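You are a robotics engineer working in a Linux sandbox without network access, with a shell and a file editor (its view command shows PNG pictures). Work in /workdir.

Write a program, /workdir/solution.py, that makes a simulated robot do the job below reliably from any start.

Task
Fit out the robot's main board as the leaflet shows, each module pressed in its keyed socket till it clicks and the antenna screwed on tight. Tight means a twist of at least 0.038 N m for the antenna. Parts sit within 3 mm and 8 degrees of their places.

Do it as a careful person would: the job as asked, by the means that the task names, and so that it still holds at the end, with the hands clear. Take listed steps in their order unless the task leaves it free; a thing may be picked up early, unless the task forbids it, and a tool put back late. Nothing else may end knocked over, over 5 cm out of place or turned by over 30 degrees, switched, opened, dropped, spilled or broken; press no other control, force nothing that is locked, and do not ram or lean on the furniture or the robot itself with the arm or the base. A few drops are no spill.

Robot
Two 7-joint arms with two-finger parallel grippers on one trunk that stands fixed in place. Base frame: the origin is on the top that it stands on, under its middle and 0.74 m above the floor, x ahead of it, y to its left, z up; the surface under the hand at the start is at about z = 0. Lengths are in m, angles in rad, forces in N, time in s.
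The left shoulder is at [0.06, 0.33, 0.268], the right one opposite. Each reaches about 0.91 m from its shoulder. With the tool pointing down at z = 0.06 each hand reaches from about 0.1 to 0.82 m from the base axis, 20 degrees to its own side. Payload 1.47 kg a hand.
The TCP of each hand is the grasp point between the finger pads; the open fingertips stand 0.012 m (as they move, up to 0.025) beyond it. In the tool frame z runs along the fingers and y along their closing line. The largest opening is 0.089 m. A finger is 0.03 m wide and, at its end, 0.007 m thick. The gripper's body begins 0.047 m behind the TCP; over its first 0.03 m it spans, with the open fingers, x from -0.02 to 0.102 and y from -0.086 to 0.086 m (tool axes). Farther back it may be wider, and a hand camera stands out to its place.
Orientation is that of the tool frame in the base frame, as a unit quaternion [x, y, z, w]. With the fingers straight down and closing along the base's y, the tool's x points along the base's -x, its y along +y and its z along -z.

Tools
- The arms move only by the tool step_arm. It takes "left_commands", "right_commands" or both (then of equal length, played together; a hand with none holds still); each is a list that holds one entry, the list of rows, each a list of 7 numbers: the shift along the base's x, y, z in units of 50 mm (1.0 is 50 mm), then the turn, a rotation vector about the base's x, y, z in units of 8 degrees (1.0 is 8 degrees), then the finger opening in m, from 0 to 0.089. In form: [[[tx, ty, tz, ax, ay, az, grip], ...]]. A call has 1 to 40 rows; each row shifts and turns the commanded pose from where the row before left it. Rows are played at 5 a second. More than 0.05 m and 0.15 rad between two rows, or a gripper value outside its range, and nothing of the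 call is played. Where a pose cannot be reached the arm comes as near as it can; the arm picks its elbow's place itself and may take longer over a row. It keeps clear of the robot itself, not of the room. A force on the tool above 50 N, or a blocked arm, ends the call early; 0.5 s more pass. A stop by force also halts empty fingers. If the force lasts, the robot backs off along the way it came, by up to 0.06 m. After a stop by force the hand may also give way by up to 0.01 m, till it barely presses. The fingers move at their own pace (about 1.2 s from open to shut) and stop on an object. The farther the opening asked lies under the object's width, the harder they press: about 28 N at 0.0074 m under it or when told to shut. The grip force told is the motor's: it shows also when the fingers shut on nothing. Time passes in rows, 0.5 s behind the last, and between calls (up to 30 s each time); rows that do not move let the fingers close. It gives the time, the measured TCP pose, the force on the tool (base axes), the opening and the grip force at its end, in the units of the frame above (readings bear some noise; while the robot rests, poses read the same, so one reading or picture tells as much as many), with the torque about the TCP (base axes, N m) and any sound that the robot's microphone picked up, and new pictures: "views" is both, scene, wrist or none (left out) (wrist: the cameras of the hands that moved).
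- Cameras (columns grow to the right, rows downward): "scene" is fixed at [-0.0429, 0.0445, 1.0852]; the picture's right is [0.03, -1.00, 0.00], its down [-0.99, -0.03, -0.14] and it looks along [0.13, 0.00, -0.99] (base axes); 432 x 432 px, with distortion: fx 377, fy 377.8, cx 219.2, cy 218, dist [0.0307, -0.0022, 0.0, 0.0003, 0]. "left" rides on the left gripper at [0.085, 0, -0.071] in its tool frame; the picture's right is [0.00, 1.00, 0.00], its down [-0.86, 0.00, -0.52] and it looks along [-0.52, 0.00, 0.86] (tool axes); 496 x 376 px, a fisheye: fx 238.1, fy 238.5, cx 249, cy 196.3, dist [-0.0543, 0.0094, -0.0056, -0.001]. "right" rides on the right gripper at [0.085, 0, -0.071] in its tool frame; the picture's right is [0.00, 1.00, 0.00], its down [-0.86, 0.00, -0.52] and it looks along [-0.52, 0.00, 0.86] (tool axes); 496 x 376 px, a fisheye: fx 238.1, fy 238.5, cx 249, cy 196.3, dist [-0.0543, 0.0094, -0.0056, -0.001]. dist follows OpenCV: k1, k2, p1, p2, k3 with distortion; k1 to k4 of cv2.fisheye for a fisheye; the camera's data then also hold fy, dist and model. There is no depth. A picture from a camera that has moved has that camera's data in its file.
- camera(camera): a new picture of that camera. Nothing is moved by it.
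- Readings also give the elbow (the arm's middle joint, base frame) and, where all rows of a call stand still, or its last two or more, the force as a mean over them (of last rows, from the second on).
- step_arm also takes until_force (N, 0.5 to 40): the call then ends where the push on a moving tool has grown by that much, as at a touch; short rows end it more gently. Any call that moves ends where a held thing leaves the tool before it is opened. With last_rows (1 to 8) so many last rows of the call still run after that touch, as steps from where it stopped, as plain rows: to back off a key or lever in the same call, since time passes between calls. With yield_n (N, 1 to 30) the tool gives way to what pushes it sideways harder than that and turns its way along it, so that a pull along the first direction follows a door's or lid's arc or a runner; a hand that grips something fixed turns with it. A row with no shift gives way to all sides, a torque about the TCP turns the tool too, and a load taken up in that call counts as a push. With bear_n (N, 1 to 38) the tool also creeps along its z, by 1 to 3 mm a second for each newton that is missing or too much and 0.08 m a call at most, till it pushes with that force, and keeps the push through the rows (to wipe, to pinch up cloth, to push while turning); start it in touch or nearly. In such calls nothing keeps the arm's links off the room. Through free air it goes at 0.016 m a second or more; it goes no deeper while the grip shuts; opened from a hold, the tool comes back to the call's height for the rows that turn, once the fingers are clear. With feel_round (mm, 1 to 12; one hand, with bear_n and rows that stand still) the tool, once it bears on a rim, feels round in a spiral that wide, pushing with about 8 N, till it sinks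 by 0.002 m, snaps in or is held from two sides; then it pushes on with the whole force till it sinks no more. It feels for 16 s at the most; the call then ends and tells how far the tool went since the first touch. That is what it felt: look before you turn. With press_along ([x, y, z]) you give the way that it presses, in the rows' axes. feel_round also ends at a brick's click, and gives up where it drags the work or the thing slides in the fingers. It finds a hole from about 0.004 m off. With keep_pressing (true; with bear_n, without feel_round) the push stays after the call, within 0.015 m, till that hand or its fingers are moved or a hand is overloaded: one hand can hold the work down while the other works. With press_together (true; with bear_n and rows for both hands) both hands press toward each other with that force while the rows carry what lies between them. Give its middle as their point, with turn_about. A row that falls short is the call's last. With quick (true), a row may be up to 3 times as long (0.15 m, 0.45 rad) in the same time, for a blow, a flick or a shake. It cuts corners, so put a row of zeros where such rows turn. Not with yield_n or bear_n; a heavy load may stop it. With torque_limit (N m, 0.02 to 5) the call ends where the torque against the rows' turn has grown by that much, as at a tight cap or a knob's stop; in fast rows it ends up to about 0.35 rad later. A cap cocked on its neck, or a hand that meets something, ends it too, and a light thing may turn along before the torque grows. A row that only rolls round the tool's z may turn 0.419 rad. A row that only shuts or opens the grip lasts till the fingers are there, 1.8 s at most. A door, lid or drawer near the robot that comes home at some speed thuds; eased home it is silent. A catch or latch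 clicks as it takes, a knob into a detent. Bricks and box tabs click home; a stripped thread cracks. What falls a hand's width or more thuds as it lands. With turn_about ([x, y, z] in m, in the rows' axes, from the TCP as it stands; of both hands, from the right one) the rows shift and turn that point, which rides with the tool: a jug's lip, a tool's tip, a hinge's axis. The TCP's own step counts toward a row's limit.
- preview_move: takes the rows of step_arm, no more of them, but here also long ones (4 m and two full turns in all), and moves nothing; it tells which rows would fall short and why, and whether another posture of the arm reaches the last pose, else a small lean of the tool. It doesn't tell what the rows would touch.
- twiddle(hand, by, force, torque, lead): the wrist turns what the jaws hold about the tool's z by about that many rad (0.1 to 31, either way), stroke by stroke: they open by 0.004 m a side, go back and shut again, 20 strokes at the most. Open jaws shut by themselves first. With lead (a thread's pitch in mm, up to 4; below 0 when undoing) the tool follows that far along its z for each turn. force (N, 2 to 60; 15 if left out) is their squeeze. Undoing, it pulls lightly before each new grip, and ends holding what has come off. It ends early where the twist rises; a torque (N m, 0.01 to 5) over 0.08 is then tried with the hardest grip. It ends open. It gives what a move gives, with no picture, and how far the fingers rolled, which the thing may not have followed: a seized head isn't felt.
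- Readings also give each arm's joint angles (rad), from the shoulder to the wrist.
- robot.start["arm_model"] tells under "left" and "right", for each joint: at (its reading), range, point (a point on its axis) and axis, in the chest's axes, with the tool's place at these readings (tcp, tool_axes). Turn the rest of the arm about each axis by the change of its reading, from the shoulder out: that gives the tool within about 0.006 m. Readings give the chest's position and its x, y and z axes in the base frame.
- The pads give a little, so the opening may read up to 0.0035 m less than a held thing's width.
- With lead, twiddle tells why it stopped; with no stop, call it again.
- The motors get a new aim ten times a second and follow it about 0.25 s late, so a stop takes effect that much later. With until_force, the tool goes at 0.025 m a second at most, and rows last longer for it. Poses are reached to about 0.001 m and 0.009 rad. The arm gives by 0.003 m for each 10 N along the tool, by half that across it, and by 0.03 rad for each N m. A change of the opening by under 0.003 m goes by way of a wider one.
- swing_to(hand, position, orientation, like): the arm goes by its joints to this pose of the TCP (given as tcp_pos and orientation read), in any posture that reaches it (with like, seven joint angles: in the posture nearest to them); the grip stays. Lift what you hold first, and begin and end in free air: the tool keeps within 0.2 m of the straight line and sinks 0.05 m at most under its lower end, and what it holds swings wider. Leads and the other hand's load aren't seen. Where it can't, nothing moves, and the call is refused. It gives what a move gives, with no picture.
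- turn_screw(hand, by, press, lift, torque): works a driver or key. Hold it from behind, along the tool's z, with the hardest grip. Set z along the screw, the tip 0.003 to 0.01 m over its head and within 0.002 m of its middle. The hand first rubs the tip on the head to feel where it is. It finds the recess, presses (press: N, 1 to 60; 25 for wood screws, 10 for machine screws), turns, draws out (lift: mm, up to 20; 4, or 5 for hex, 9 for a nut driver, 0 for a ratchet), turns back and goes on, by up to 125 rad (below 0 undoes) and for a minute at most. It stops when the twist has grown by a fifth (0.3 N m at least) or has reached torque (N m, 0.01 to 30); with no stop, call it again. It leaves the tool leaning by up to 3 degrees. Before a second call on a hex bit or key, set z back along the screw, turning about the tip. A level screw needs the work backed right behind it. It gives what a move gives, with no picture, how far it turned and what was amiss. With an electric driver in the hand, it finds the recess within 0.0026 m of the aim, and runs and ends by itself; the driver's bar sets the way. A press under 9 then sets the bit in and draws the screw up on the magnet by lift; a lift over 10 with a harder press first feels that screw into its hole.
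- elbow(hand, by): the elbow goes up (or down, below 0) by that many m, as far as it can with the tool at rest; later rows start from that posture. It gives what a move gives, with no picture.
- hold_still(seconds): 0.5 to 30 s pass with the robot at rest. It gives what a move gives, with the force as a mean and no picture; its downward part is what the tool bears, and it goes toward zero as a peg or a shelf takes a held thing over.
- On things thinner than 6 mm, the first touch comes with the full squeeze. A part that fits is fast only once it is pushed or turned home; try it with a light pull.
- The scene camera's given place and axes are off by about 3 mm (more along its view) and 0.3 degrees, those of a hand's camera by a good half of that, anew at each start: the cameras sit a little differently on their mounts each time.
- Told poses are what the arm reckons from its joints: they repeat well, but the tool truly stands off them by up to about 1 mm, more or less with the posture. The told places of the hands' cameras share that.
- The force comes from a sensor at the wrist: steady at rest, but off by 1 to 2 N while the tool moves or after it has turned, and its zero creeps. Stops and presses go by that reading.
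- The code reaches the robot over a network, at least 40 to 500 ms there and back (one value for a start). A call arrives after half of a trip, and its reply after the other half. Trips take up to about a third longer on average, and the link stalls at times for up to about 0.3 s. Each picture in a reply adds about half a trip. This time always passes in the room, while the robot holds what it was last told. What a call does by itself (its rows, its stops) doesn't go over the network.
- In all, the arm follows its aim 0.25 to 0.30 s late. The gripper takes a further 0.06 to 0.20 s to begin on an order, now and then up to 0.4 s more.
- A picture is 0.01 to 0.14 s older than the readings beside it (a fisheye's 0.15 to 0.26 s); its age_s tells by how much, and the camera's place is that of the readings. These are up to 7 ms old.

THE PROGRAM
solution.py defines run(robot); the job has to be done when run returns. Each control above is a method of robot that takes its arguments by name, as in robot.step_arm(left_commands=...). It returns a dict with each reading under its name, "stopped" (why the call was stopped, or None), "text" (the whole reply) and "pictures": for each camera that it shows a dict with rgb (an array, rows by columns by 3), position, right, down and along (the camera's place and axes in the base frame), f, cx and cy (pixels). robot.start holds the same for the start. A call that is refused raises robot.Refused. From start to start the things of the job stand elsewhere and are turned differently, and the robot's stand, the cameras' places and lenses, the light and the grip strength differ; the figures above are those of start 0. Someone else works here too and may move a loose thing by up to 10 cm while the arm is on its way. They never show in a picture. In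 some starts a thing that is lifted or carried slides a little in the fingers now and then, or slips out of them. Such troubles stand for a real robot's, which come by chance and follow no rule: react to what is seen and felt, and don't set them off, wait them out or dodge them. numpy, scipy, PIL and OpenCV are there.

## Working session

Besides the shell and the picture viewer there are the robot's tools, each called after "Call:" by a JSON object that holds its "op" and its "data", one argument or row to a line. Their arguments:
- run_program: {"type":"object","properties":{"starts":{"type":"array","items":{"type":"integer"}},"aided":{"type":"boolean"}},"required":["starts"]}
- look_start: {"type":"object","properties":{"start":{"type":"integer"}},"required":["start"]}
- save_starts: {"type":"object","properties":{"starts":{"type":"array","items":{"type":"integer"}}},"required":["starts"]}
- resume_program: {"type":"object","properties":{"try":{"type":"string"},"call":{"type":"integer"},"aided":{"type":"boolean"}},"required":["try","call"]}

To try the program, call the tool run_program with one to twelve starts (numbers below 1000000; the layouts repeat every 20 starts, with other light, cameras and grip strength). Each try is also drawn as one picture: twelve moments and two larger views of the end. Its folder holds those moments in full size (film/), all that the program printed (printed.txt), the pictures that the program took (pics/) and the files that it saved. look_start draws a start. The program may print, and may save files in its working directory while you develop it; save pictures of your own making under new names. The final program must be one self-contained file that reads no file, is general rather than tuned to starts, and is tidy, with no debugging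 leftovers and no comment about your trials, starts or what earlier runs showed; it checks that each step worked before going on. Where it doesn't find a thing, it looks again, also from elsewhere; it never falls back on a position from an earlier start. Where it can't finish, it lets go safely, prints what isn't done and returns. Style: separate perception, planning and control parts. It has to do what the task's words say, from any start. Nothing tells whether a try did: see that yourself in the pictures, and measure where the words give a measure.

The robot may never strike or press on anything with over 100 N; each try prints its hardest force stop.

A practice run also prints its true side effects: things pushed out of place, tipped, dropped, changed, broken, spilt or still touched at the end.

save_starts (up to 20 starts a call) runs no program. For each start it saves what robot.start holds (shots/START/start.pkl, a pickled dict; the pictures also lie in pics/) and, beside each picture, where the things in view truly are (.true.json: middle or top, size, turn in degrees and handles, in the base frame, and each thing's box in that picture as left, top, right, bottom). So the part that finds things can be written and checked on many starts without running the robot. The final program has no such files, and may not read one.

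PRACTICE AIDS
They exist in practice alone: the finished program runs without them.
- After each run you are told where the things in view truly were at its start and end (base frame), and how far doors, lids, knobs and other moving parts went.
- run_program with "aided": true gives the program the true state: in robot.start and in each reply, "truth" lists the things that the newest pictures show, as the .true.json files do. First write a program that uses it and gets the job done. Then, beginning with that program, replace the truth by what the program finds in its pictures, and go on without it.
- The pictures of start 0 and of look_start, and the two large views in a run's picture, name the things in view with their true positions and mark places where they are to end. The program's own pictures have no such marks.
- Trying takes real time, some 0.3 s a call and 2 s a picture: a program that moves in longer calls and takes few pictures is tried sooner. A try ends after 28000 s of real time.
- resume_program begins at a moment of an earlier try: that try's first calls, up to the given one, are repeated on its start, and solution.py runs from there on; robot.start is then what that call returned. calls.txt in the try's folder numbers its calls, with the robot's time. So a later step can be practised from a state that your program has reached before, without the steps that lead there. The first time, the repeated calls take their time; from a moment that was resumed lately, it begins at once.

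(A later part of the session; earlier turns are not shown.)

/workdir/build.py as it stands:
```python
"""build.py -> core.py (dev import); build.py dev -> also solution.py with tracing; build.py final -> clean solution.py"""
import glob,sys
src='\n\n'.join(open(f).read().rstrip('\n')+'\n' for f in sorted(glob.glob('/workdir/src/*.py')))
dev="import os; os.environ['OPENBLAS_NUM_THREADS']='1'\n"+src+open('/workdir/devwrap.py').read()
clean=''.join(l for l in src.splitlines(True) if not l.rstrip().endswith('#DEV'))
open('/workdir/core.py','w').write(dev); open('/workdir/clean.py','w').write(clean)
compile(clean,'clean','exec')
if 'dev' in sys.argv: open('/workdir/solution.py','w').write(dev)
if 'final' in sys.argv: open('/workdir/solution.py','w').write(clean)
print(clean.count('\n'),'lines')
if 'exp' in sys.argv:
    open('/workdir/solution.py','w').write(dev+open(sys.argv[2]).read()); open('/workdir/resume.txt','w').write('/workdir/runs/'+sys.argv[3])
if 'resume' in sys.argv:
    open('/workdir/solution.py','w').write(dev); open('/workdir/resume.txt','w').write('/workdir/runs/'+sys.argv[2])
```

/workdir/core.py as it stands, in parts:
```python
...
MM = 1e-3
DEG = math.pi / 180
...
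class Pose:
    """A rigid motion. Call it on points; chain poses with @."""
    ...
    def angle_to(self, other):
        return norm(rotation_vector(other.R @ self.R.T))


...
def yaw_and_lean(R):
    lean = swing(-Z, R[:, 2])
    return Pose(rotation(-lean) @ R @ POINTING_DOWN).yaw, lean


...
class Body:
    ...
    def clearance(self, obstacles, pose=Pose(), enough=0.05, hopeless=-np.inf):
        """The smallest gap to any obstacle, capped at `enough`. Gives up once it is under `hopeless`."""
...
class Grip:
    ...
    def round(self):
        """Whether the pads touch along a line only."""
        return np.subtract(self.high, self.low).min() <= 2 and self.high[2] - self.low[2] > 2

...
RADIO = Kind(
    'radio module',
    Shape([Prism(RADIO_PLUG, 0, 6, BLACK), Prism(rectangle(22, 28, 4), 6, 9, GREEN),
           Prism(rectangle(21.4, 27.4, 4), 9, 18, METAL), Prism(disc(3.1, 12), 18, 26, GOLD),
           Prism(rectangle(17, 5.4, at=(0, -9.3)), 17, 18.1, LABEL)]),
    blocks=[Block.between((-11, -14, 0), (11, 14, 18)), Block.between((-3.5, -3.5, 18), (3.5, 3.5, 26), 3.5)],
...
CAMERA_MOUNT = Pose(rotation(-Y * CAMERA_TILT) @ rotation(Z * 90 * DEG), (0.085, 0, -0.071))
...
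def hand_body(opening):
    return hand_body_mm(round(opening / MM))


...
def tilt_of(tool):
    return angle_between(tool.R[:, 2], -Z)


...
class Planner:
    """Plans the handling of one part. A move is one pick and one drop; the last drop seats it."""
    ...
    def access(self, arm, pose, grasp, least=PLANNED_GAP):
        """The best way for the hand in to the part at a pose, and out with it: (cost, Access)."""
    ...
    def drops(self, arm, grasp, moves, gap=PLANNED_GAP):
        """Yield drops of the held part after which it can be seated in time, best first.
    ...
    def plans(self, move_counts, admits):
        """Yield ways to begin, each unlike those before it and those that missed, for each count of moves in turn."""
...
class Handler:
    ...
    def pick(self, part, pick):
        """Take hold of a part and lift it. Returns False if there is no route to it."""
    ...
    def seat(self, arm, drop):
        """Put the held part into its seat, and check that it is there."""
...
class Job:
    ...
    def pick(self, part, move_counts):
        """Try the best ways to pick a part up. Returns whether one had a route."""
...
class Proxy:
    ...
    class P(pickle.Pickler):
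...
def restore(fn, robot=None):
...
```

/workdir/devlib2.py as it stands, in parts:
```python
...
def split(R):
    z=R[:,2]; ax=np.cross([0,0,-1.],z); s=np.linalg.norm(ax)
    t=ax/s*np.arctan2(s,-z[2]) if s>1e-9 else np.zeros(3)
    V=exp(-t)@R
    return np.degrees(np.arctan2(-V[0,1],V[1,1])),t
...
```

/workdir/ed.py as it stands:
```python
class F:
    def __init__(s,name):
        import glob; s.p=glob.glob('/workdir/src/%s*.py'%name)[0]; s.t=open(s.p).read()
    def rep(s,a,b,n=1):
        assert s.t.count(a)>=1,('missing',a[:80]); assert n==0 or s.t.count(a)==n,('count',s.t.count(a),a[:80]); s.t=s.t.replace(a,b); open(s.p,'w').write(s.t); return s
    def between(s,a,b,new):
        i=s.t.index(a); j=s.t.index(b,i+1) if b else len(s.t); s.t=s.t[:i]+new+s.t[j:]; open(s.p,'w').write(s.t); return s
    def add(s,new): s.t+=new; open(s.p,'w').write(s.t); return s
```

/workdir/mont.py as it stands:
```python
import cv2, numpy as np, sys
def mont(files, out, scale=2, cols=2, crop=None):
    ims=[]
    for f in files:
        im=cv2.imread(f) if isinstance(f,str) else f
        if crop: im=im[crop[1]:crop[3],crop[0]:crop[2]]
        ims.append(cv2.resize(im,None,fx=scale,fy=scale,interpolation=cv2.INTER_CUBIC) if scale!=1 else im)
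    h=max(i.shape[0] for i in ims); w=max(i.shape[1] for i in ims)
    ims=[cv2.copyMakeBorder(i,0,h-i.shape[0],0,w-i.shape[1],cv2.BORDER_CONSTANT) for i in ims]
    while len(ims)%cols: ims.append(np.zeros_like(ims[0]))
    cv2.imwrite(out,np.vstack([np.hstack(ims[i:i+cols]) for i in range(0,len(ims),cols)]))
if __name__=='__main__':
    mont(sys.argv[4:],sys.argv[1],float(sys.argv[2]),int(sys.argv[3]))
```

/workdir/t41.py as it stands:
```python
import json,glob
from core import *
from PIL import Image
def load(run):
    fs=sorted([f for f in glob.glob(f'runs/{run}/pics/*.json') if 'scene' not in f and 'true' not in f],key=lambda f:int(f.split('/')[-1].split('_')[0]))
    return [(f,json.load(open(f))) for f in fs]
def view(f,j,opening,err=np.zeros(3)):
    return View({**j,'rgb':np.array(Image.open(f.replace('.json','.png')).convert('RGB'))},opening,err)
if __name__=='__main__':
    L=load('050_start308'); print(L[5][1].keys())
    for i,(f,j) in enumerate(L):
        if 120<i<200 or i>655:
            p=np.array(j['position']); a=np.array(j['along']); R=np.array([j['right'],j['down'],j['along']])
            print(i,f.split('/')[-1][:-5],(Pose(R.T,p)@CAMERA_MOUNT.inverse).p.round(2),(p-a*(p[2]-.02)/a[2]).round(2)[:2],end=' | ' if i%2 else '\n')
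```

```bash
cd /workdir; cat > t45.py <<'E'
from t41 import *
L=load('051_start316')
out=[]
for i,(f,j) in enumerate(L):
    p=np.array(j['position']); R=np.array([j['right'],j['down'],j['along']]); T=Pose(R.T,p)@CAMERA_MOUNT.inverse
    out.append('%d %s %s t%.0f'%(i,f.split('/')[-1][:-5][-9:],T.p.round(3).tolist(),tilt_of(T)/DEG))
print(len(L)); 
for k in range(148,215,2): print(out[k].ljust(50),out[k+1])
E
python3 t45.py; awk '{print $4}' runs/051_start316/calls.txt | sort | uniq -c; sed -i 's/^seats=.*/seats={308:(.334,.05),310:(.284,-.05),311:(.334,-.05),312:(.334,-.05),313:(.284,-.1),314:(.334,.15),315:(.284,-.1),317:(.334,.15),318:(.334,-.05),319:(.284,0)}/; s/050_start/051_start/' t40.py; python3 t40.py
```

```text
309
148 438_right [0.258, -0.314, 0.105] t15           149 443_right [0.258, -0.31, 0.109] t15
150 449_right [0.258, -0.311, 0.108] t15           151 451_right [0.174, -0.352, 0.095] t35
152 453_right [0.224, -0.364, 0.088] t35           153 458_right [0.205, -0.383, 0.052] t37
154 459_right [0.207, -0.383, 0.033] t37           155 461_right [0.206, -0.383, 0.053] t37
156 469_right [0.387, 0.139, 0.077] t45            157 471_right [0.387, 0.141, 0.077] t45
158 474_right [0.387, 0.142, 0.076] t45            159 476_right [0.378, 0.158, 0.063] t0
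160 478_right [0.348, 0.189, 0.043] t0             161 487_left [0.395, 0.118, 0.078] t20
162 488_left [0.397, 0.118, 0.05] t20              163 490_left [0.397, 0.117, 0.078] t20
164 492_left [0.208, -0.314, 0.107] t20            165 496_left [0.209, -0.311, 0.105] t20
166 501_right [0.31, -0.545, 0.06] t0              167 503_right [0.311, -0.619, 0.07] t35
168 505_right [0.302, -0.63, 0.062] t33            169 506_right [0.302, -0.631, 0.032] t34
170 509_right [0.302, -0.631, 0.061] t34           171 511_right [0.273, -0.66, 0.056] t8
172 514_right [0.272, -0.659, 0.057] t8            173 516_right [0.324, -0.661, 0.053] t0
174 518_right [0.36, -0.659, 0.049] t20            175 520_right [0.262, -0.576, 0.061] t20
176 522_right [0.294, -0.66, 0.059] t32            177 523_right [0.295, -0.66, 0.033] t32
178 525_right [0.294, -0.66, 0.059] t32            179 528_right [0.378, 0.12, 0.06] t60
180 532_right [0.378, 0.121, 0.059] t60            181 534_right [0.355, 0.12, 0.055] t0
182 539_right [0.401, 0.131, 0.072] t35            183 544_left [0.401, 0.124, 0.058] t0
184 545_left [0.401, 0.125, 0.035] t0              185 547_left [0.4, 0.126, 0.058] t0
186 552_left [0.4, 0.124, 0.059] t0                187 555_left [0.4, 0.125, 0.059] t0
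188 557_left [0.401, 0.055, 0.061] t0              189 559_left [0.4, 0.107, 0.073] t35
190 561_left [0.401, 0.124, 0.059] t0              191 562_left [0.401, 0.124, 0.035] t0
192 565_left [0.401, 0.125, 0.059] t0              193 567_left [0.4, 0.125, 0.059] t0
194 570_left [0.4, 0.124, 0.059] t1                195 572_left [0.401, 0.054, 0.06] t0
196 574_left [0.4, 0.108, 0.074] t35               197 576_left [0.402, 0.124, 0.059] t0
198 577_left [0.4, 0.124, 0.035] t0                199 579_left [0.4, 0.124, 0.059] t0
200 582_left [0.4, 0.124, 0.059] t0                201 585_left [0.401, 0.126, 0.059] t0
202 587_left [0.4, 0.054, 0.06] t0                 203 589_left [0.4, 0.108, 0.073] t35
204 591_left [0.401, 0.126, 0.06] t0               205 592_left [0.401, 0.125, 0.035] t0
206 595_left [0.4, 0.125, 0.059] t0                207 597_left [0.4, 0.125, 0.059] t0
208 600_left [0.401, 0.124, 0.059] t0              209 602_left [0.4, 0.054, 0.06] t0
210 604_left [0.4, 0.107, 0.073] t35               211 606_left [0.4, 0.125, 0.059] t0
212 607_left [0.401, 0.124, 0.035] t0              213 609_left [0.401, 0.124, 0.059] t0
214 612_left [0.401, 0.124, 0.059] t0              215 615_left [0.4, 0.125, 0.059] t0
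      1 elbow
    232 preview_move
    474 step_arm
     41 swing_to
```

View /workdir/v/b.png

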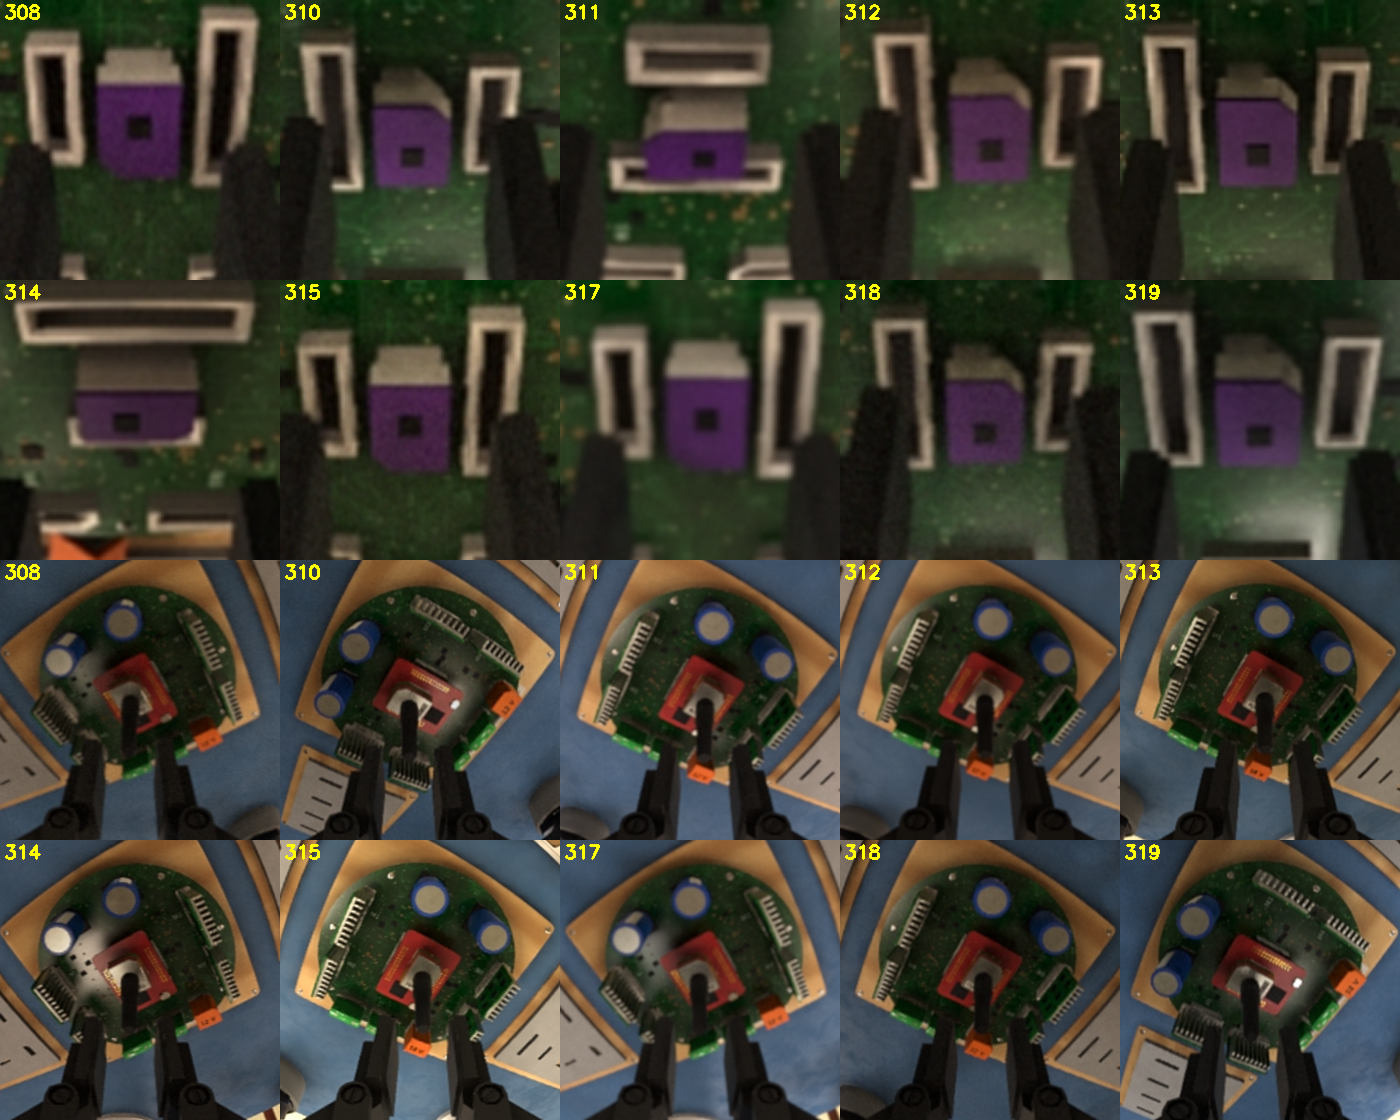

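View /workdir/runs/051_start316/film.png

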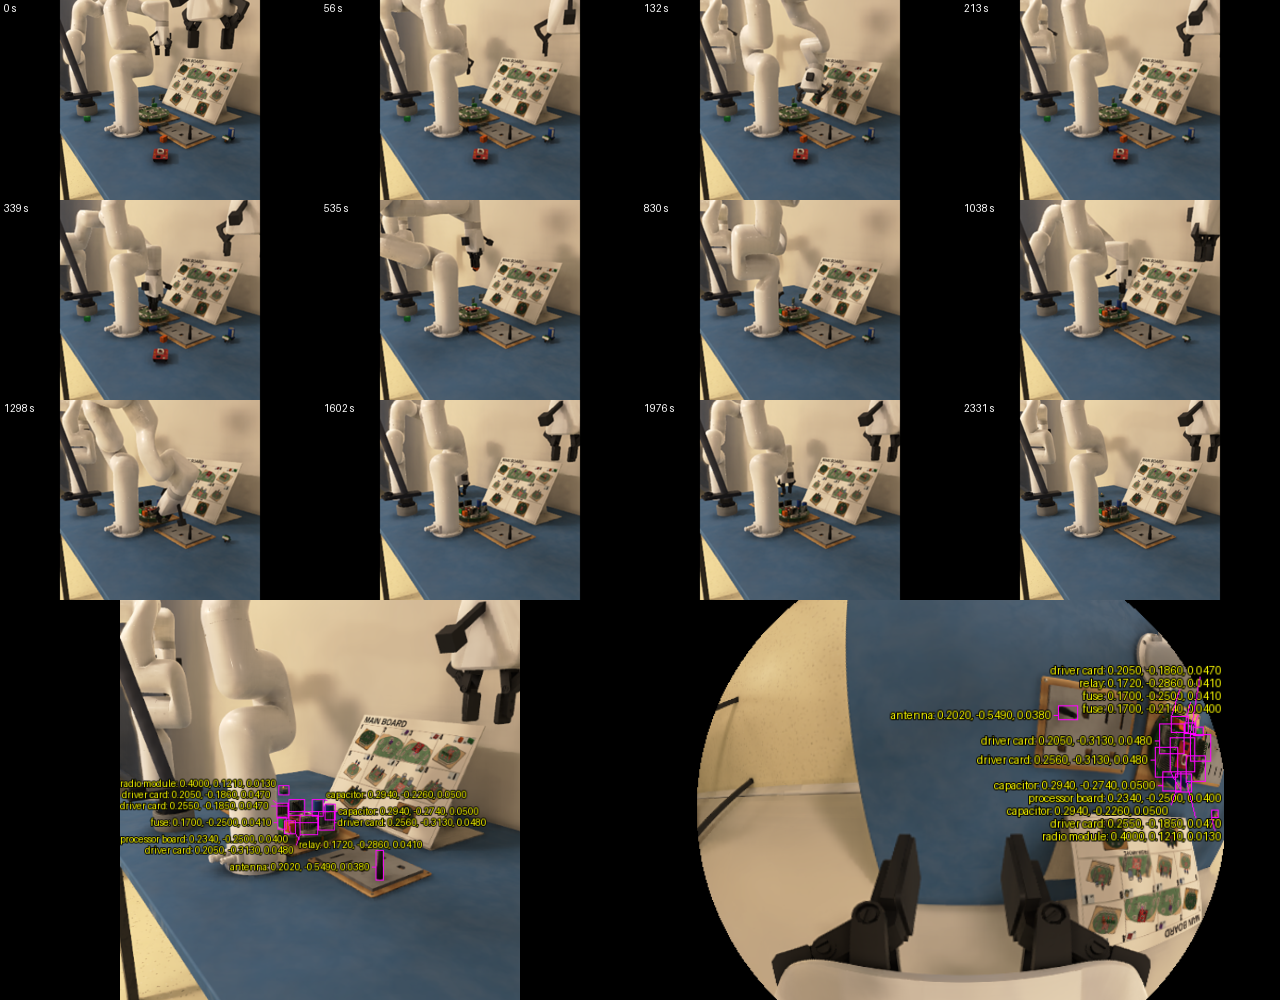

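```bash
cd /workdir; cat src/75_rig.py | sed -n 1,142p; sed -n '/^51[0-9] \|^52[0-9] \|^53[0-9] \|^54[0-9] \|^55[0-9] /p' runs/051_start316/calls.txt | awk '{printf "%s:%s:%s ", $1,$2,substr($4,1,4)}'; echo; grep "radio" runs/044_start116/trace.txt | grep "PICK\|DROP" | cut -c1-150
```

```text
# ======================================================================================
# Control: moving about
# ======================================================================================

class Rig:
    """Both arms in the room. One works at a time, while the other waits aside."""

    def __init__(self, robot):
        self.arms = [Arm(robot, 'left'), Arm(robot, 'right')]
        self.world = World([arm.kinematics for arm in self.arms])

    def other(self, arm):
        return self.arms[arm is self.arms[0]]

    def arm_with(self, kinematics):
        return self.arms[self.world.arms.index(kinematics)]

    @property
    def at_hand(self):
        """The arm that is out at work, if there is one."""
        return next((arm for arm in self.arms if not arm.parked), None)

    def obstacles(self, arm):
        """What an arm has to keep clear of, with the other one as it stands."""
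        other = self.other(arm)
        held = [arm.held.part] if arm.held else []
        return Obstacles(self.world.blocks(held) + other.kinematics.blocks(other.joints))

    def router(self, arm, goal):
        """What is carried may slip, so it stays over the table."""
        world = self.world
        margin = arm.held and min(0.1, world.inside(arm.tool.p), world.inside(goal.p)) - 0.02
        return Router(arm.kinematics, arm.joints, arm.tool, goal, arm.body, self.obstacles(arm),
                      lambda place: not arm.held or world.inside(place) > margin)

    def route(self, arm, goal, then=()):
        """A clear route to the goal from which the arm can also go on through the poses `then`, or None."""
        for route in itertools.islice(self.router(arm, goal).routes(then), 5):
            poses = route.poses + list(then)
            if not poses or arm.can_follow(poses):
                return route
        return None

    def drive(self, arm, route, look=False):
        path = [arm.tool] + route.poses
        try:
            arm.follow(route.legs, look)
        except Blocked:
            arm.back_off(path)
            raise

    def swing(self, arm, goals):
        """Go by the joints to the plain posture for the first goal that allows it. Returns whether one did."""
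        postures = ((goal, arm.kinematics.posture(goal)) for goal in goals)
        return any(posture is not None and self.router(arm, goal).can_swing(posture) and arm.swing(goal, posture)
                   for goal, posture in postures)

    def untwist(self, arm):
        """The elbow drifts aside over many moves: bring it back up, where there is room for that."""
        for lift in (0.0, 0.07, 0.1)[:2 if arm.held else 3]:
            route = self.route(arm, arm.tool.shifted(lift * Z))
            if route and route.legs:
                self.drive(arm, route)
            if self.swing(arm, (arm.tool, upright(arm.tool))):
                return
        if arm.held or not self.swing(arm, [arm.kinematics.parking_pose(arm.tool)]):
            arm.raise_elbow()

    def go(self, arm, goal, look=False, then=()):
        far = norm(goal.p - arm.tool.p) > 0.03
        if far and arm.twist > 0.7:
            self.untwist(arm)
        route = self.route(arm, goal, then)
        if not route and arm.twist > 0.2:
            self.untwist(arm)
            route = self.route(arm, goal, then)
        if far and route and arm.kinematics.twist(route.joints) > 1.8:
            if self.swing(arm, [lifted(goal, height) for height in (0.18, 0.3)]):
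                route = self.route(arm, goal, then)
        if route:
            self.drive(arm, route, look)
        trace('go', arm.name, goal.p, 'legs', route and [len(leg) for leg in route.legs], 'twist %.2f' % arm.twist) #DEV
        return bool(route)

    def park(self, arm):
        """Send an arm aside. Returns whether it is there."""
        if not arm.parked:
            goal = arm.kinematics.parking_pose(arm.tool)
            if not self.go(arm, goal):
                self.swing(arm, [goal])
        if arm.parked and arm.twist > 0.4:
            self.swing(arm, [arm.tool])
        return arm.parked

    def travel(self, arm, goal, look=False, then=()):
        """Go to a tool pose by a clear route. Returns False if there is none."""
        self.park(self.other(arm))
        return self.go(arm, goal, look, then)

    def prepare(self, arm, opening):
        """Order the empty fingers to an opening, higher up if there is no room for it here."""
        if not hand_body(opening).clears(self.obstacles(arm), arm.tool, 4 * MM):
            self.travel(arm, arm.tool.shifted(0.06 * Z))
        arm.opening = opening

    def admits(self, kinematics, access):
        """Close to a shoulder the robot keeps a distance of its own, which depends on how far the fingers
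        stand open: ask it whether the hand may go there."""
        arm = self.arm_with(kinematics)
        if not crowding(self.world, access.tool, WIDEST_OPENING):
            return True
        self.park(self.other(arm))
        if abs(arm.width - access.opening) > 2 * MM:
            self.prepare(arm, access.opening)
            arm.set_opening(access.opening)
        return all(map(arm.has_posture, (access.tool, access.outside)))

    def approach(self, arm, access):
        """Go to just outside of an access, and take a picture there. Returns False if there is no route."""
        if not arm.held:
            self.prepare(arm, access.opening)
        return self.travel(arm, access.outside, look=True, then=arm.kinematics.line(access.outside, access.tool))

    def rise(self):
        """Lift both hands above the leaflet, wherever it stands."""
        for arm in self.arms:
            goal = arm.tool.shifted(Z * max(0.0, LEAFLET_HEIGHT + 0.05 - arm.tool.p[2]))
            arm.follow([arm.kinematics.line(arm.tool, goal)], look=True)

    def look_at(self, target, distance, earlier=(), part=None, arms=None):
        """Take a picture of a point, from another side than the earlier views. None if no arm can."""
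        blocks = self.world.blocks([part]) if self.world.leaflet else self.world.robot_blocks()
        screens = Obstacles(itertools.compress(blocks, Obstacles(blocks).distances(target)[:, 0] > 0))
        options = []
        for arm in arms or self.arms:
            poses = plan_views(arm.kinematics, arm.tool, arm.body, target, distance,
                               [view.camera.p for view in earlier], self.world.obstacles(arm.kinematics), screens)
            options += [(cost + 1.5 * arm.parked, pose, arm) for cost, pose in itertools.islice(poses, 4)]
        for _, pose, arm in sorted(options, key=lambda option: option[0]):
            if self.travel(arm, pose, look=True):
                return arm.view
        return None
510:1624.9:step 511:1625.8:prev 512:1627.8:step 513:1628.7:prev 514:1631.3:step 515:1633.7:prev 516:1636.3:step 517:1640.1:step 518:1642.6:step 519:1644.5:step 520:1654.2:swin 521:1663.8:prev 522:1665.5:step 523:1669.6:step 524:1671.7:step 525:1673.8:step 526:1674.8:prev 527:1676.7:step 528:1677.6:prev 529:1680.1:step 530:1682.3:prev 531:1684.8:step 532:1688.6:step 533:1691.3:step 534:1693.2:step 535:1702.6:prev 536:1704.3:step 537:1708.5:step 538:1710.4:step 539:1712.4:step 540:1713.3:prev 541:1715.2:step 542:1716.2:prev 543:1718.7:step 544:1721.0:prev 545:1723.5:step 546:1727.2:step 547:1729.9:step 548:1731.9:step 549:1741.6:swin 550:1750.8:prev 551:1752.5:step 552:1756.7:step 553:1758.6:step 554:1760.5:step 555:1761.4:prev 556:1763.3:step 557:1764.2:prev 558:1766.8:step 559:1769.2:prev 
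 442 1093.8 PICK radio module right moves 3 axis 1 tilt 29 opening 0.042 tcp [ 0.3003 -0.631   0.0339]
 447 1107.4 DROP radio module seat None tilt 13 part tilt 92 [ 0.267  -0.66    0.0113]
 456 1126.1 PICK radio module right moves 2 axis 1 tilt 32 opening 0.042 tcp [ 0.2952 -0.6601  0.0333]
 461 1137.8 DROP radio module seat None tilt 60 part tilt 0 [ 0.4   0.12 -0.  ]
 474 1166.6 PICK radio module left moves 1 axis 0 tilt 0 opening 0.036 tcp [0.4003 0.1248 0.0345]
 482 1185.3 DROP radio module seat 0 tilt 0 part tilt 0 [ 0.2411 -0.2501  0.0471]
```

```bash
cd /workdir; sed -n 1,275p src/50_motion_planning.py
```

```text
# ======================================================================================
# Planning: postures, routes and camera places
# ======================================================================================

ROW_SHIFT, ROW_TURN = 0.045, 0.14
JOINT_MARGIN = np.array([0.15, 0.1, 0.15, 0.06, 0.2, 0.1, 0.2])
STRAIGHT_WRIST, STRAIGHT_ELBOW = 0.2, 0.75
TRAVEL_GAP = 0.02


class Kinematics:
    """One arm's joints, as robot.start describes them."""

    def __init__(self, model, chest):
        self.zero = np.array(model['at'])
        self.range = np.array(model['range'])
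        self.points = chest(np.array(model['point']))
        self.axes = unit(np.array(model['axis']) @ chest.R.T)
        u, _, vt = np.linalg.svd(np.array(model['tool_axes']).T)
        self.tool = chest @ Pose(u @ vt, model['tcp'])
        self.foot = self.points[0] * (1, 1, 0)
        upper_arm = self.forward(np.array([0, 0.5, 0, 2, 0, 1, 0]))[1][2] - self.points[0]
        self.heading = math.atan2(upper_arm[1], upper_arm[0])
        self.outward = math.copysign(65 * DEG, self.foot[1])
        self.parking_place = self.foot + rotation(Z * self.outward) @ X * 0.42 + 0.33 * Z
        self.barred = []
        self.parked_blocks = self.blocks(self.posture(Pose(tool_rotation(self.outward + math.pi), self.parking_place)))

    def forward(self, joints):
        """The tool's pose, and a point on each joint's axis with that axis."""
        R, shift, points, axes = np.eye(3), np.zeros(3), np.empty((7, 3)), np.empty((7, 3))
        for i, (point, axis, angle) in enumerate(zip(self.points, self.axes, joints - self.zero)):
            points[i], axes[i] = R @ point + shift, R @ axis
            R = R @ rotation(axis * angle)
            shift = points[i] - R @ point
        return Pose(R, shift) @ self.tool, points, axes

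    def azimuth(self, point):
        return math.atan2(point[1] - self.foot[1], point[0] - self.foot[0])

    def radius(self, points):
        return np.linalg.norm((points - self.foot)[..., :2], axis=-1)

    def solve(self, joints, goal, free=slice(None), rounds=6):
        """The joints nearest to the given ones that reach the goal, or None."""
        joints = joints.copy()
        for _ in range(rounds):
            tool, points, axes = self.forward(joints)
            error = np.r_[goal.p - tool.p, rotation_vector(goal.R @ tool.R.T)]
            if np.abs(error).max() < 5e-4:
                return joints
            jacobian = np.vstack([np.cross(axes, tool.p - points).T, axes.T])[:, free]
            step = jacobian.T @ np.linalg.solve(jacobian @ jacobian.T + 1e-5 * np.eye(6), error)
            joints[free] += step / max(1.0, np.abs(step).max() / 0.4)
        return None

    def ease(self, joints):
        """How far the joints keep from their limits and from straightness: under 0 is too near."""
        room = np.minimum(joints - self.range[:, 0], self.range[:, 1] - joints) / JOINT_MARGIN
        return min(room.min(), joints[5] / STRAIGHT_WRIST, 1 + (joints[3] - STRAIGHT_ELBOW) / 0.3) - 1

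    def posture(self, tool):
        """The elbow-up joints for a tool pose, or None where the arm cannot take it with ease."""
        wrist = tool(-WRIST_LENGTH * Z)
        if not 0.17 < self.radius(wrist) < 0.78:
            return None
        joints = np.array([(self.azimuth(wrist) - self.heading) * self.axes[0, 2], 0.2, 0, 2.1, 0, 0.85, 0])
        guess, _, axes = self.forward(joints)
        joints[6] = wrap(yaw_and_lean(tool.R)[0] - yaw_and_lean(guess.R)[0]) * np.sign(axes[6, 2])
        joints = self.solve(joints, tool, free=[0, 1, 3, 4, 5, 6], rounds=14)
        if joints is None:
            return None
        joints[6] = wrap(joints[6])
        return joints if self.ease(joints) > 0 else None

    def twist(self, joints):
        """How far the joints have drifted from the plain, elbow-up posture."""
        posture = self.posture(self.forward(joints)[0])
        return math.pi if posture is None else np.abs(joints - posture).max()

    def strain(self, tool, obstacles):
        """A cost for holding the tool there; infinite where the arm cannot, or its forearm is not clear."""
        joints = self.posture(tool)
        if joints is None or self.forearm(joints).clearance(obstacles) < 0.015:
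            return math.inf
        return 0.4 * max(0.0, 2 - self.ease(joints))

    def follow(self, joints, poses):
        """The joints at each pose of a path, moved as little as can be, as the robot does."""
        trail, least = [], min(-0.6, self.ease(joints) - 0.1)
        for pose in poses:
            moved = self.solve(joints, pose)
            if moved is None or np.abs(moved - joints).max() > 0.7 or self.ease(moved) < least:
                return None
            if any(norm(pose.p - bar.p) < 0.025 and pose.angle_to(bar) < 10 * DEG for bar in self.barred):
                return None
            joints = moved
            trail.append(joints)
        return trail

    def forearm(self, joints):
        points = self.forward(joints)[1]
        wrist, elbow = points[5], points[3]
        return Body([(wrist, 0.075), (np.linspace(wrist, elbow, 6), 0.06)])

    def blocks(self, joints):
        """The whole arm, as an obstacle to the other one."""
        tool, points, _ = self.forward(joints)
        shoulder, elbow, wrist = points[0], points[3], points[5]
        return [Block.rod(shoulder - 0.07 * Z, shoulder + 0.07 * Z, 0.115), Block.rod(shoulder, elbow, 0.11),
                Block.rod(elbow, wrist, 0.1), Block.rod(tool(-0.32 * Z), tool(0.03 * Z), 0.115)]

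    def parking_pose(self, tool):
        """Out to the arm's own side, with the wrist rolled about as it is now."""
        roll = wrap(yaw_and_lean(tool.R)[0] - self.azimuth(tool.p) - math.pi)
        return Pose(tool_rotation(np.clip(roll, -2, 2) + self.outward + math.pi), self.parking_place)

    def line(self, start, goal, joints=None, shift=ROW_SHIFT):
        """Poses along a straight move. The tool turns the way that keeps the last joint in range."""
        (yaw, lean), (goal_yaw, goal_lean) = yaw_and_lean(start.R), yaw_and_lean(goal.R)
        turn = wrap(goal_yaw - yaw)
        final = None if joints is None else self.posture(goal)
        if final is not None:
            sense = np.sign(self.forward(joints)[2][6, 2])
            wanted = (final[6] - joints[6]) * sense + self.azimuth(goal.p) - self.azimuth(start.p)
            turn += 2 * math.pi * round((wanted - turn) / (2 * math.pi))
        count = math.ceil(max(1, norm(goal.p - start.p) / shift, (abs(turn) + norm(goal_lean - lean)) / ROW_TURN))
        return [Pose(tool_rotation(yaw + t * turn, lean + t * (goal_lean - lean)), start.p + t * (goal.p - start.p))
                for t in np.arange(1, count + 1) / count]


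@dataclass
class Route:
    """Straight legs of tool poses, with the tool and the joints at their end."""
    legs: list
    tool: Pose
    joints: np.ndarray

    @property
    def poses(self):
        return [pose for leg in self.legs for pose in leg]


def lifted(pose, height):
    return pose.shifted(Z * max(0.0, height - pose.p[2]))


def upright(pose):
    return Pose(tool_rotation(yaw_and_lean(pose.R)[0]), pose.p)


class Router:
    """Finds clear routes for a body from one tool pose to another, through places that are `allowed`.
    Near both ends it may pass closer to things."""

    def __init__(self, kinematics, joints, start, goal, body, obstacles, allowed):
        self.kinematics, self.body, self.obstacles, self.allowed = kinematics, body, obstacles, allowed
        self.start, self.goal, self.origin = start, goal, Route([], start, joints)
        self.ends = [(pose.p, body.clearance(obstacles, pose) - 1.5 * MM) for pose in (start, goal)]
        self.forearm_gap = min(0.005, kinematics.forearm(joints).clearance(obstacles) - 0.005)

    def clear(self, pose):
        gaps = [gap + 0.12 * max(0.0, norm(pose.p - end) - 0.025) for end, gap in self.ends]
        return self.allowed(pose.p) and self.body.clears(self.obstacles, pose, min(TRAVEL_GAP, *gaps))

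    def extended(self, route, stops):
        """The route carried on straight from stop to stop, or None where that is not clear."""
        for stop in stops:
            if norm(stop.p - route.tool.p) < 0.2 * MM and route.tool.angle_to(stop) < 0.1 * DEG:
                continue
            leg = self.kinematics.line(route.tool, stop, route.joints)
            between = (a.shifted((b.p - a.p) * t) for a, b in zip([route.tool] + leg, leg) for t in (0.25, 0.5, 0.75))
            trail = all(map(self.clear, itertools.chain(leg, between))) and self.kinematics.follow(route.joints, leg)
            if not trail or any(self.kinematics.forearm(joints).clearance(self.obstacles) < self.forearm_gap
                                for joints in trail):
                return None
            route = Route(route.legs + [leg], stop, trail[-1])
        return route

    def doorsteps(self, end):
        """Poses near an end of the route from which to go up: the end itself, and some with more room."""
        def room(pose):
            return min(self.body.clearance(self.obstacles, pose.shifted(z * Z), 0.07) for z in (0, 0.1))

        ways = [-end.R[:, 2], *OUTLOOKS[(OUTLOOKS[:, 2] > 0.1) & (OUTLOOKS[:, 2] < 0.9)][::2]]
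        steps = [end.shifted(0.08 * way) for way in ways
                 if all(self.clear(end.shifted(length * way)) for length in (0.08, 0.04, 0.02, 0.01))]
        return list(dict.fromkeys([end] + steps[:1] + sorted(steps, key=room)[-1:]))

    def arches(self, out, into):
        """Lists of stops that lead up, across and down again, the lowest first."""
        floor = max(out.p[2], into.p[2])
        for height in sorted({max(floor, height) for height in (0, 0.11, 0.15, 0.22, 0.33)}):
            yield [out, lifted(out, height), lifted(into, height), into]
        halfway = (self.kinematics.azimuth(out.p) + self.kinematics.azimuth(into.p)) / 2
        for height in (0.15, 0.25):
            first, last = lifted(out, height), lifted(into, height)
            inner = self.kinematics.foot + rotation(Z * halfway) @ X * 0.4 + Z * max(height, floor)
            yield [out, first, last, into]
            yield [out, first, upright(first), upright(last), last, into]
            yield [out, first, Pose(upright(first).R, inner), Pose(upright(last).R, inner), last, into]

    def wanderings(self, exits, entries):
        """Grow a tree of short legs toward random poses, and try to reach the goal from each new branch."""
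        random, kinematics = np.random.default_rng(0), self.kinematics
        tree = list(filter(None, (self.extended(self.origin, [pose]) for pose in exits)))
        low, high = sorted(kinematics.azimuth(pose.p) for pose in (self.start, self.goal))
        for _ in range(120):
            azimuth, radius, height, roll = random.uniform((low - 0.6, 0.25, 0.1, -2.5), (high + 0.6, 0.6, 0.4, 2.5))
            aim = Pose(tool_rotation(azimuth + math.pi + roll),
                       kinematics.foot + rotation(Z * azimuth) @ X * radius + Z * height)
            route = min(tree, key=lambda route: norm(route.tool.p - aim.p) + 0.1 * route.tool.angle_to(aim))
            route = self.extended(route, kinematics.line(route.tool, aim, route.joints)[:random.integers(2, 7)][-1:])
            if route:
                tree.append(route)
                into = entries[random.integers(len(entries))]
                yield self.extended(route, [lifted(into, random.uniform(0.05, 0.25)), into, self.goal])

    def attempts(self):
        yield self.extended(self.origin, [self.goal])
        yield from (self.extended(self.origin, stops) for stops in self.arches(self.start, self.goal))
        exits, entries = self.doorsteps(self.start), self.doorsteps(self.goal)
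        for out, into in list(itertools.product(exits, entries))[1:]:
            yield from (self.extended(self.origin, stops + [self.goal]) for stops in self.arches(out, into))
        yield from self.wanderings(exits, entries)

    def routes(self, then):
        """Yield routes from which the arm can go on through the poses `then`, the simplest first."""
        for route in filter(None, self.attempts()):
            if self.kinematics.follow(route.joints, then) is not None:
                yield route

    def can_swing(self, posture):
        """Whether the way is clear if the joints go evenly to a posture."""
        trail = np.linspace(self.origin.joints, posture, 40)
        poses, gap = [self.kinematics.forward(joints)[0] for joints in trail], TRAVEL_GAP - 3 * MM
        return (all(self.allowed(pose.p) and self.body.clears(self.obstacles, pose, gap) for pose in poses)
                and all(self.kinematics.forearm(joints).clears(self.obstacles, Pose(), 0.0) for joints in trail))


@functools.lru_cache(maxsize=None)
def camera_places():
    """Ways to face a target: the tool's yaw and rotation, the direction to the camera, a cost."""
    rays = unit([(right, down, 1) for right in (-0.7, -0.35, 0, 0.35, 0.7) for down in (-0.6, -0.4, -0.2)])
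    places = []
    for yaw, pitch in itertools.product(np.arange(0, 360, 30) * DEG, np.array([0, -20, 20, -35]) * DEG):
        R = tool_rotation(yaw, rotation(Z * yaw) @ Y * pitch)
        places += [(yaw, R, -R @ CAMERA_MOUNT.R @ ray, abs(pitch) + abs(ray[0])) for ray in rays]
    return [np.array(column) for column in zip(*[place for place in places if place[2][2] > math.cos(55 * DEG)])]


def plan_views(kinematics, tool, body, target, distance, cameras, obstacles, screens):
    """Yield (cost, tool pose) for seeing a target from another side than the cameras so far did."""
    yaws, rotations, sides, costs = (np.concatenate([column] * 3) for column in camera_places())
    farther = np.repeat([1, 1.3, 1.7], len(yaws) // 3)
    places = target + sides * (distance * farther)[:, None] - rotations @ CAMERA_MOUNT.p
    offsets = places - kinematics.foot
    rolls = wrap(yaws - np.arctan2(offsets[:, 1], offsets[:, 0]) + math.pi)
    turns = np.abs(rolls - wrap(yaw_and_lean(tool.R)[0] - kinematics.azimuth(tool.p) + math.pi))
    if len(cameras):
        novelty = np.arccos(np.minimum((sides @ unit(np.array(cameras) - target).T).max(axis=1), 1))
        costs = costs + 5 * np.maximum(0, 1 - novelty / (55 * DEG))
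    else:
        costs = costs + 4 * np.maximum(0, 0.85 - sides[:, 2])
    wrists = kinematics.radius(places - WRIST_LENGTH * rotations[:, :, 2])
    costs = costs + 3 * (farther - 1) + 0.5 * turns + np.linalg.norm(places - tool.p, axis=1)
    costs = costs + 12 * np.maximum(0, np.abs(wrists - 0.45) - 0.17)
    possible = (np.abs(rolls) < 2.85) & (np.abs(wrists - 0.47) < 0.27)
    possible &= obstacles.distances(places).min(axis=0) > 0.03
    for i in np.flatnonzero(possible)[np.argsort(costs[possible])]:
        pose = Pose(rotations[i], places[i])
        sight = target + np.arange(0.018, distance * farther[i], 0.004)[:, None] * sides[i]
        if (body.clears(obstacles, pose, TRAVEL_GAP) and screens.distances(sight).min() > 0.004
                and kinematics.strain(pose, obstacles) < 0.7):
            yield costs[i], pose
```

```bash
cd /workdir; grep -n "barred" -B12 -A3 src/70_arm.py | sed -n 1,45p; sed -n '/^49[0-9] \|^50[0-9] /p' runs/051_start316/calls.txt | awk '{printf "%s:%s:%s ", $1,$2,substr($4,1,4)}'; echo; python3 - <<'E'
from ed import F
F('25').rep('''    """One thing to fit, and what is known of it. `views` and `misses` are from since it was last picked up."""
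''','''    """One thing to fit, and what is known of it. `views` and `misses` are from since it was last picked up;
    `blind_alleys` are the picks after which there was no route to a seat."""
''').rep("""    misses: list = field(default_factory=list)
""","""    misses: list = field(default_factory=list)
    blind_alleys: list = field(default_factory=list)
""")
F('55').rep("""                                   for arm in self.world.arms]
        options""","""                                   for arm in self.world.arms if moves != 1 or not self.blind_alley(arm, R)]
        options""").rep('''    def best_hold(self, pose, moves, arm, grip, R, goal):''','''    def blind_alley(self, arm, R):
        """Whether, held much like this, the part could not be brought to a seat before."""
        return any(pick.arm is arm and pick.grasp.tool.angle_to(Pose(R)) < 22 * DEG for pick in self.part.blind_alleys)

    def best_hold(self, pose, moves, arm, grip, R, goal):''')
F('90').rep("""                        print(f'The {part.kind.name} is in its place.')
                    return
""","""                        print(f'The {part.kind.name} is in its place.')
                    return
                if drop.seat is not None:
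                    print(f'Held this way, there is no route to the seat of the {part.kind.name}.')
                    part.blind_alleys.append(arm.held.pick)
""").rep("part.failures, part.misses = part.failures + 1, []","part.failures, part.misses, part.blind_alleys = part.failures + 1, [], []")
E
python3 build.py; ls runs/044_start116/ck_04[6-8]*; cat > t46.py <<'E'
from core import *
import sys,glob
f=[f for f in sorted(glob.glob('runs/044_start116/ck_*')) if int(f[-8:-4])<=474][-1]
job,_,T=restore(f); W=job.world
for p in W.parts: p.blind_alleys=[]; p.misses=[]
part=[p for p in W.parts if p.kind is RADIO][0]; print(f,part.middle,[len(a.barred) for a in W.arms])
for i in range(6):
    t=time.time(); P=Planner(W,part); pick=next(P.plans((1,2),lambda k,a:True),None)
    if not pick: print('none'); break
    d=next(P.drops(pick.arm,pick.grasp,pick.moves))
    y,l=yaw_and_lean(d.access.tool.R)
    print('LR'[W.arms.index(pick.arm)],'moves',pick.moves,'axis',pick.grasp.grip.axis,'seat yaw %.0f lean'%(y/DEG),(l/DEG).round(),'shoulder gap %.0f'%(hand_body(d.access.opening).clearance(W.shoulders,d.access.outside,.2)/MM),'%.0f s'%(time.time()-t))
    part.blind_alleys.append(pick)
E
python3 t46.py
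```

```text
127-        for leg in legs:
128-            rows += rows_along(here, leg, self.opening) + self.rest(1)
129-            here = leg[-1]
130-        rows += self.rest(look or not rows)
131-        for first in range(0, len(rows), 40):
132-            reply = self.step(rows[first:first + 40], look and first + 40 >= len(rows))
133-            if reply['stopped'] or 'out of reach' in reply['text']:
134-                raise Blocked(f"the {self.name} arm was stopped on its way ({reply['stopped'] or 'out of reach'})")
135-
136-    def back_off(self, path):
137-        """After a stop on a path: go back along it a little, and keep away from the pose that lay ahead."""
138-        reached = int(np.argmin([norm(pose.p - self.tool.p) + 0.1 * pose.angle_to(self.tool) for pose in path]))
139:        self.kinematics.barred = self.kinematics.barred[-2:] + path[:reached + 2][-1:]
140-        self.follow([self.kinematics.line(self.tool, path[max(reached - 1, 0)], shift=0.012)])
141-
142-    def slide(self, shift, look=False):
490:1566.2:step 491:1568.8:swin 492:1576.9:prev 493:1578.8:step 494:1582.8:step 495:1584.8:step 496:1586.8:step 497:1587.8:prev 498:1589.7:step 499:1590.6:prev 500:1593.2:step 501:1595.3:prev 502:1597.8:step 503:1601.6:step 504:1604.3:step 505:1606.4:step 506:1615.4:prev 507:1617.1:step 508:1621.1:step 509:1623.0:step 
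2973 lines
runs/044_start116/ck_0461.pkl
runs/044_start116/ck_0467.pkl
runs/044_start116/ck_0474.pkl
runs/044_start116/ck_0482.pkl
runs/044_start116/ck_0474.pkl [0.4003 0.1208 0.0122] [0, 1]
L moves 1 axis 0 seat yaw 180 lean [ 0. -0.  0.] shoulder gap 88 1 s
L moves 1 axis 1 seat yaw 90 lean [ 0. -0.  0.] shoulder gap 74 1 s
L moves 1 axis 1 seat yaw -90 lean [ 0. -0.  0.] shoulder gap 74 2 s
R moves 1 axis 0 seat yaw 180 lean [ 0. 15. -0.] shoulder gap 112 2 s
L moves 1 axis 0 seat yaw -0 lean [ 0. 15. -0.] shoulder gap 67 2 s
R moves 1 axis 1 seat yaw -90 lean [-20.  -0.   0.] shoulder gap 86 0 s
```

```bash
cd /workdir && python3 build.py final && python3 unused.py; cp solution.py final_v5.py; diff final_v4.py final_v5.py; wc -l solution.py
```

```text
2973 lines
once: ['__add__', '__call__', '__matmul__', 'numpy', 'run']
attr never loaded: []
undefined: set()
long: []
659c659,660
<     """One thing to fit, and what is known of it. `views` and `misses` are from since it was last picked up."""
---
>     """One thing to fit, and what is known of it. `views` and `misses` are from since it was last picked up;
>     `blind_alleys` are the picks after which there was no route to a seat."""
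663a665
>     blind_alleys: list = field(default_factory=list)
1874c1876
<                                    for arm in self.world.arms]
---
>                                    for arm in self.world.arms if moves != 1 or not self.blind_alley(arm, R)]
1879a1882,1885
>     def blind_alley(self, arm, R):
>         """Whether, held much like this, the part could not be brought to a seat before."""
>         return any(pick.arm is arm and pick.grasp.tool.angle_to(Pose(R)) < 22 * DEG for pick in self.part.blind_alleys)
> 
2877c2883
<             part.failures, part.misses = part.failures + 1, []
---
>             part.failures, part.misses, part.blind_alleys = part.failures + 1, [], []
2926a2933,2935
>                 if drop.seat is not None:
>                     print(f'Held this way, there is no route to the seat of the {part.kind.name}.')
>                     part.blind_alleys.append(arm.held.pick)
2973 solution.py
```

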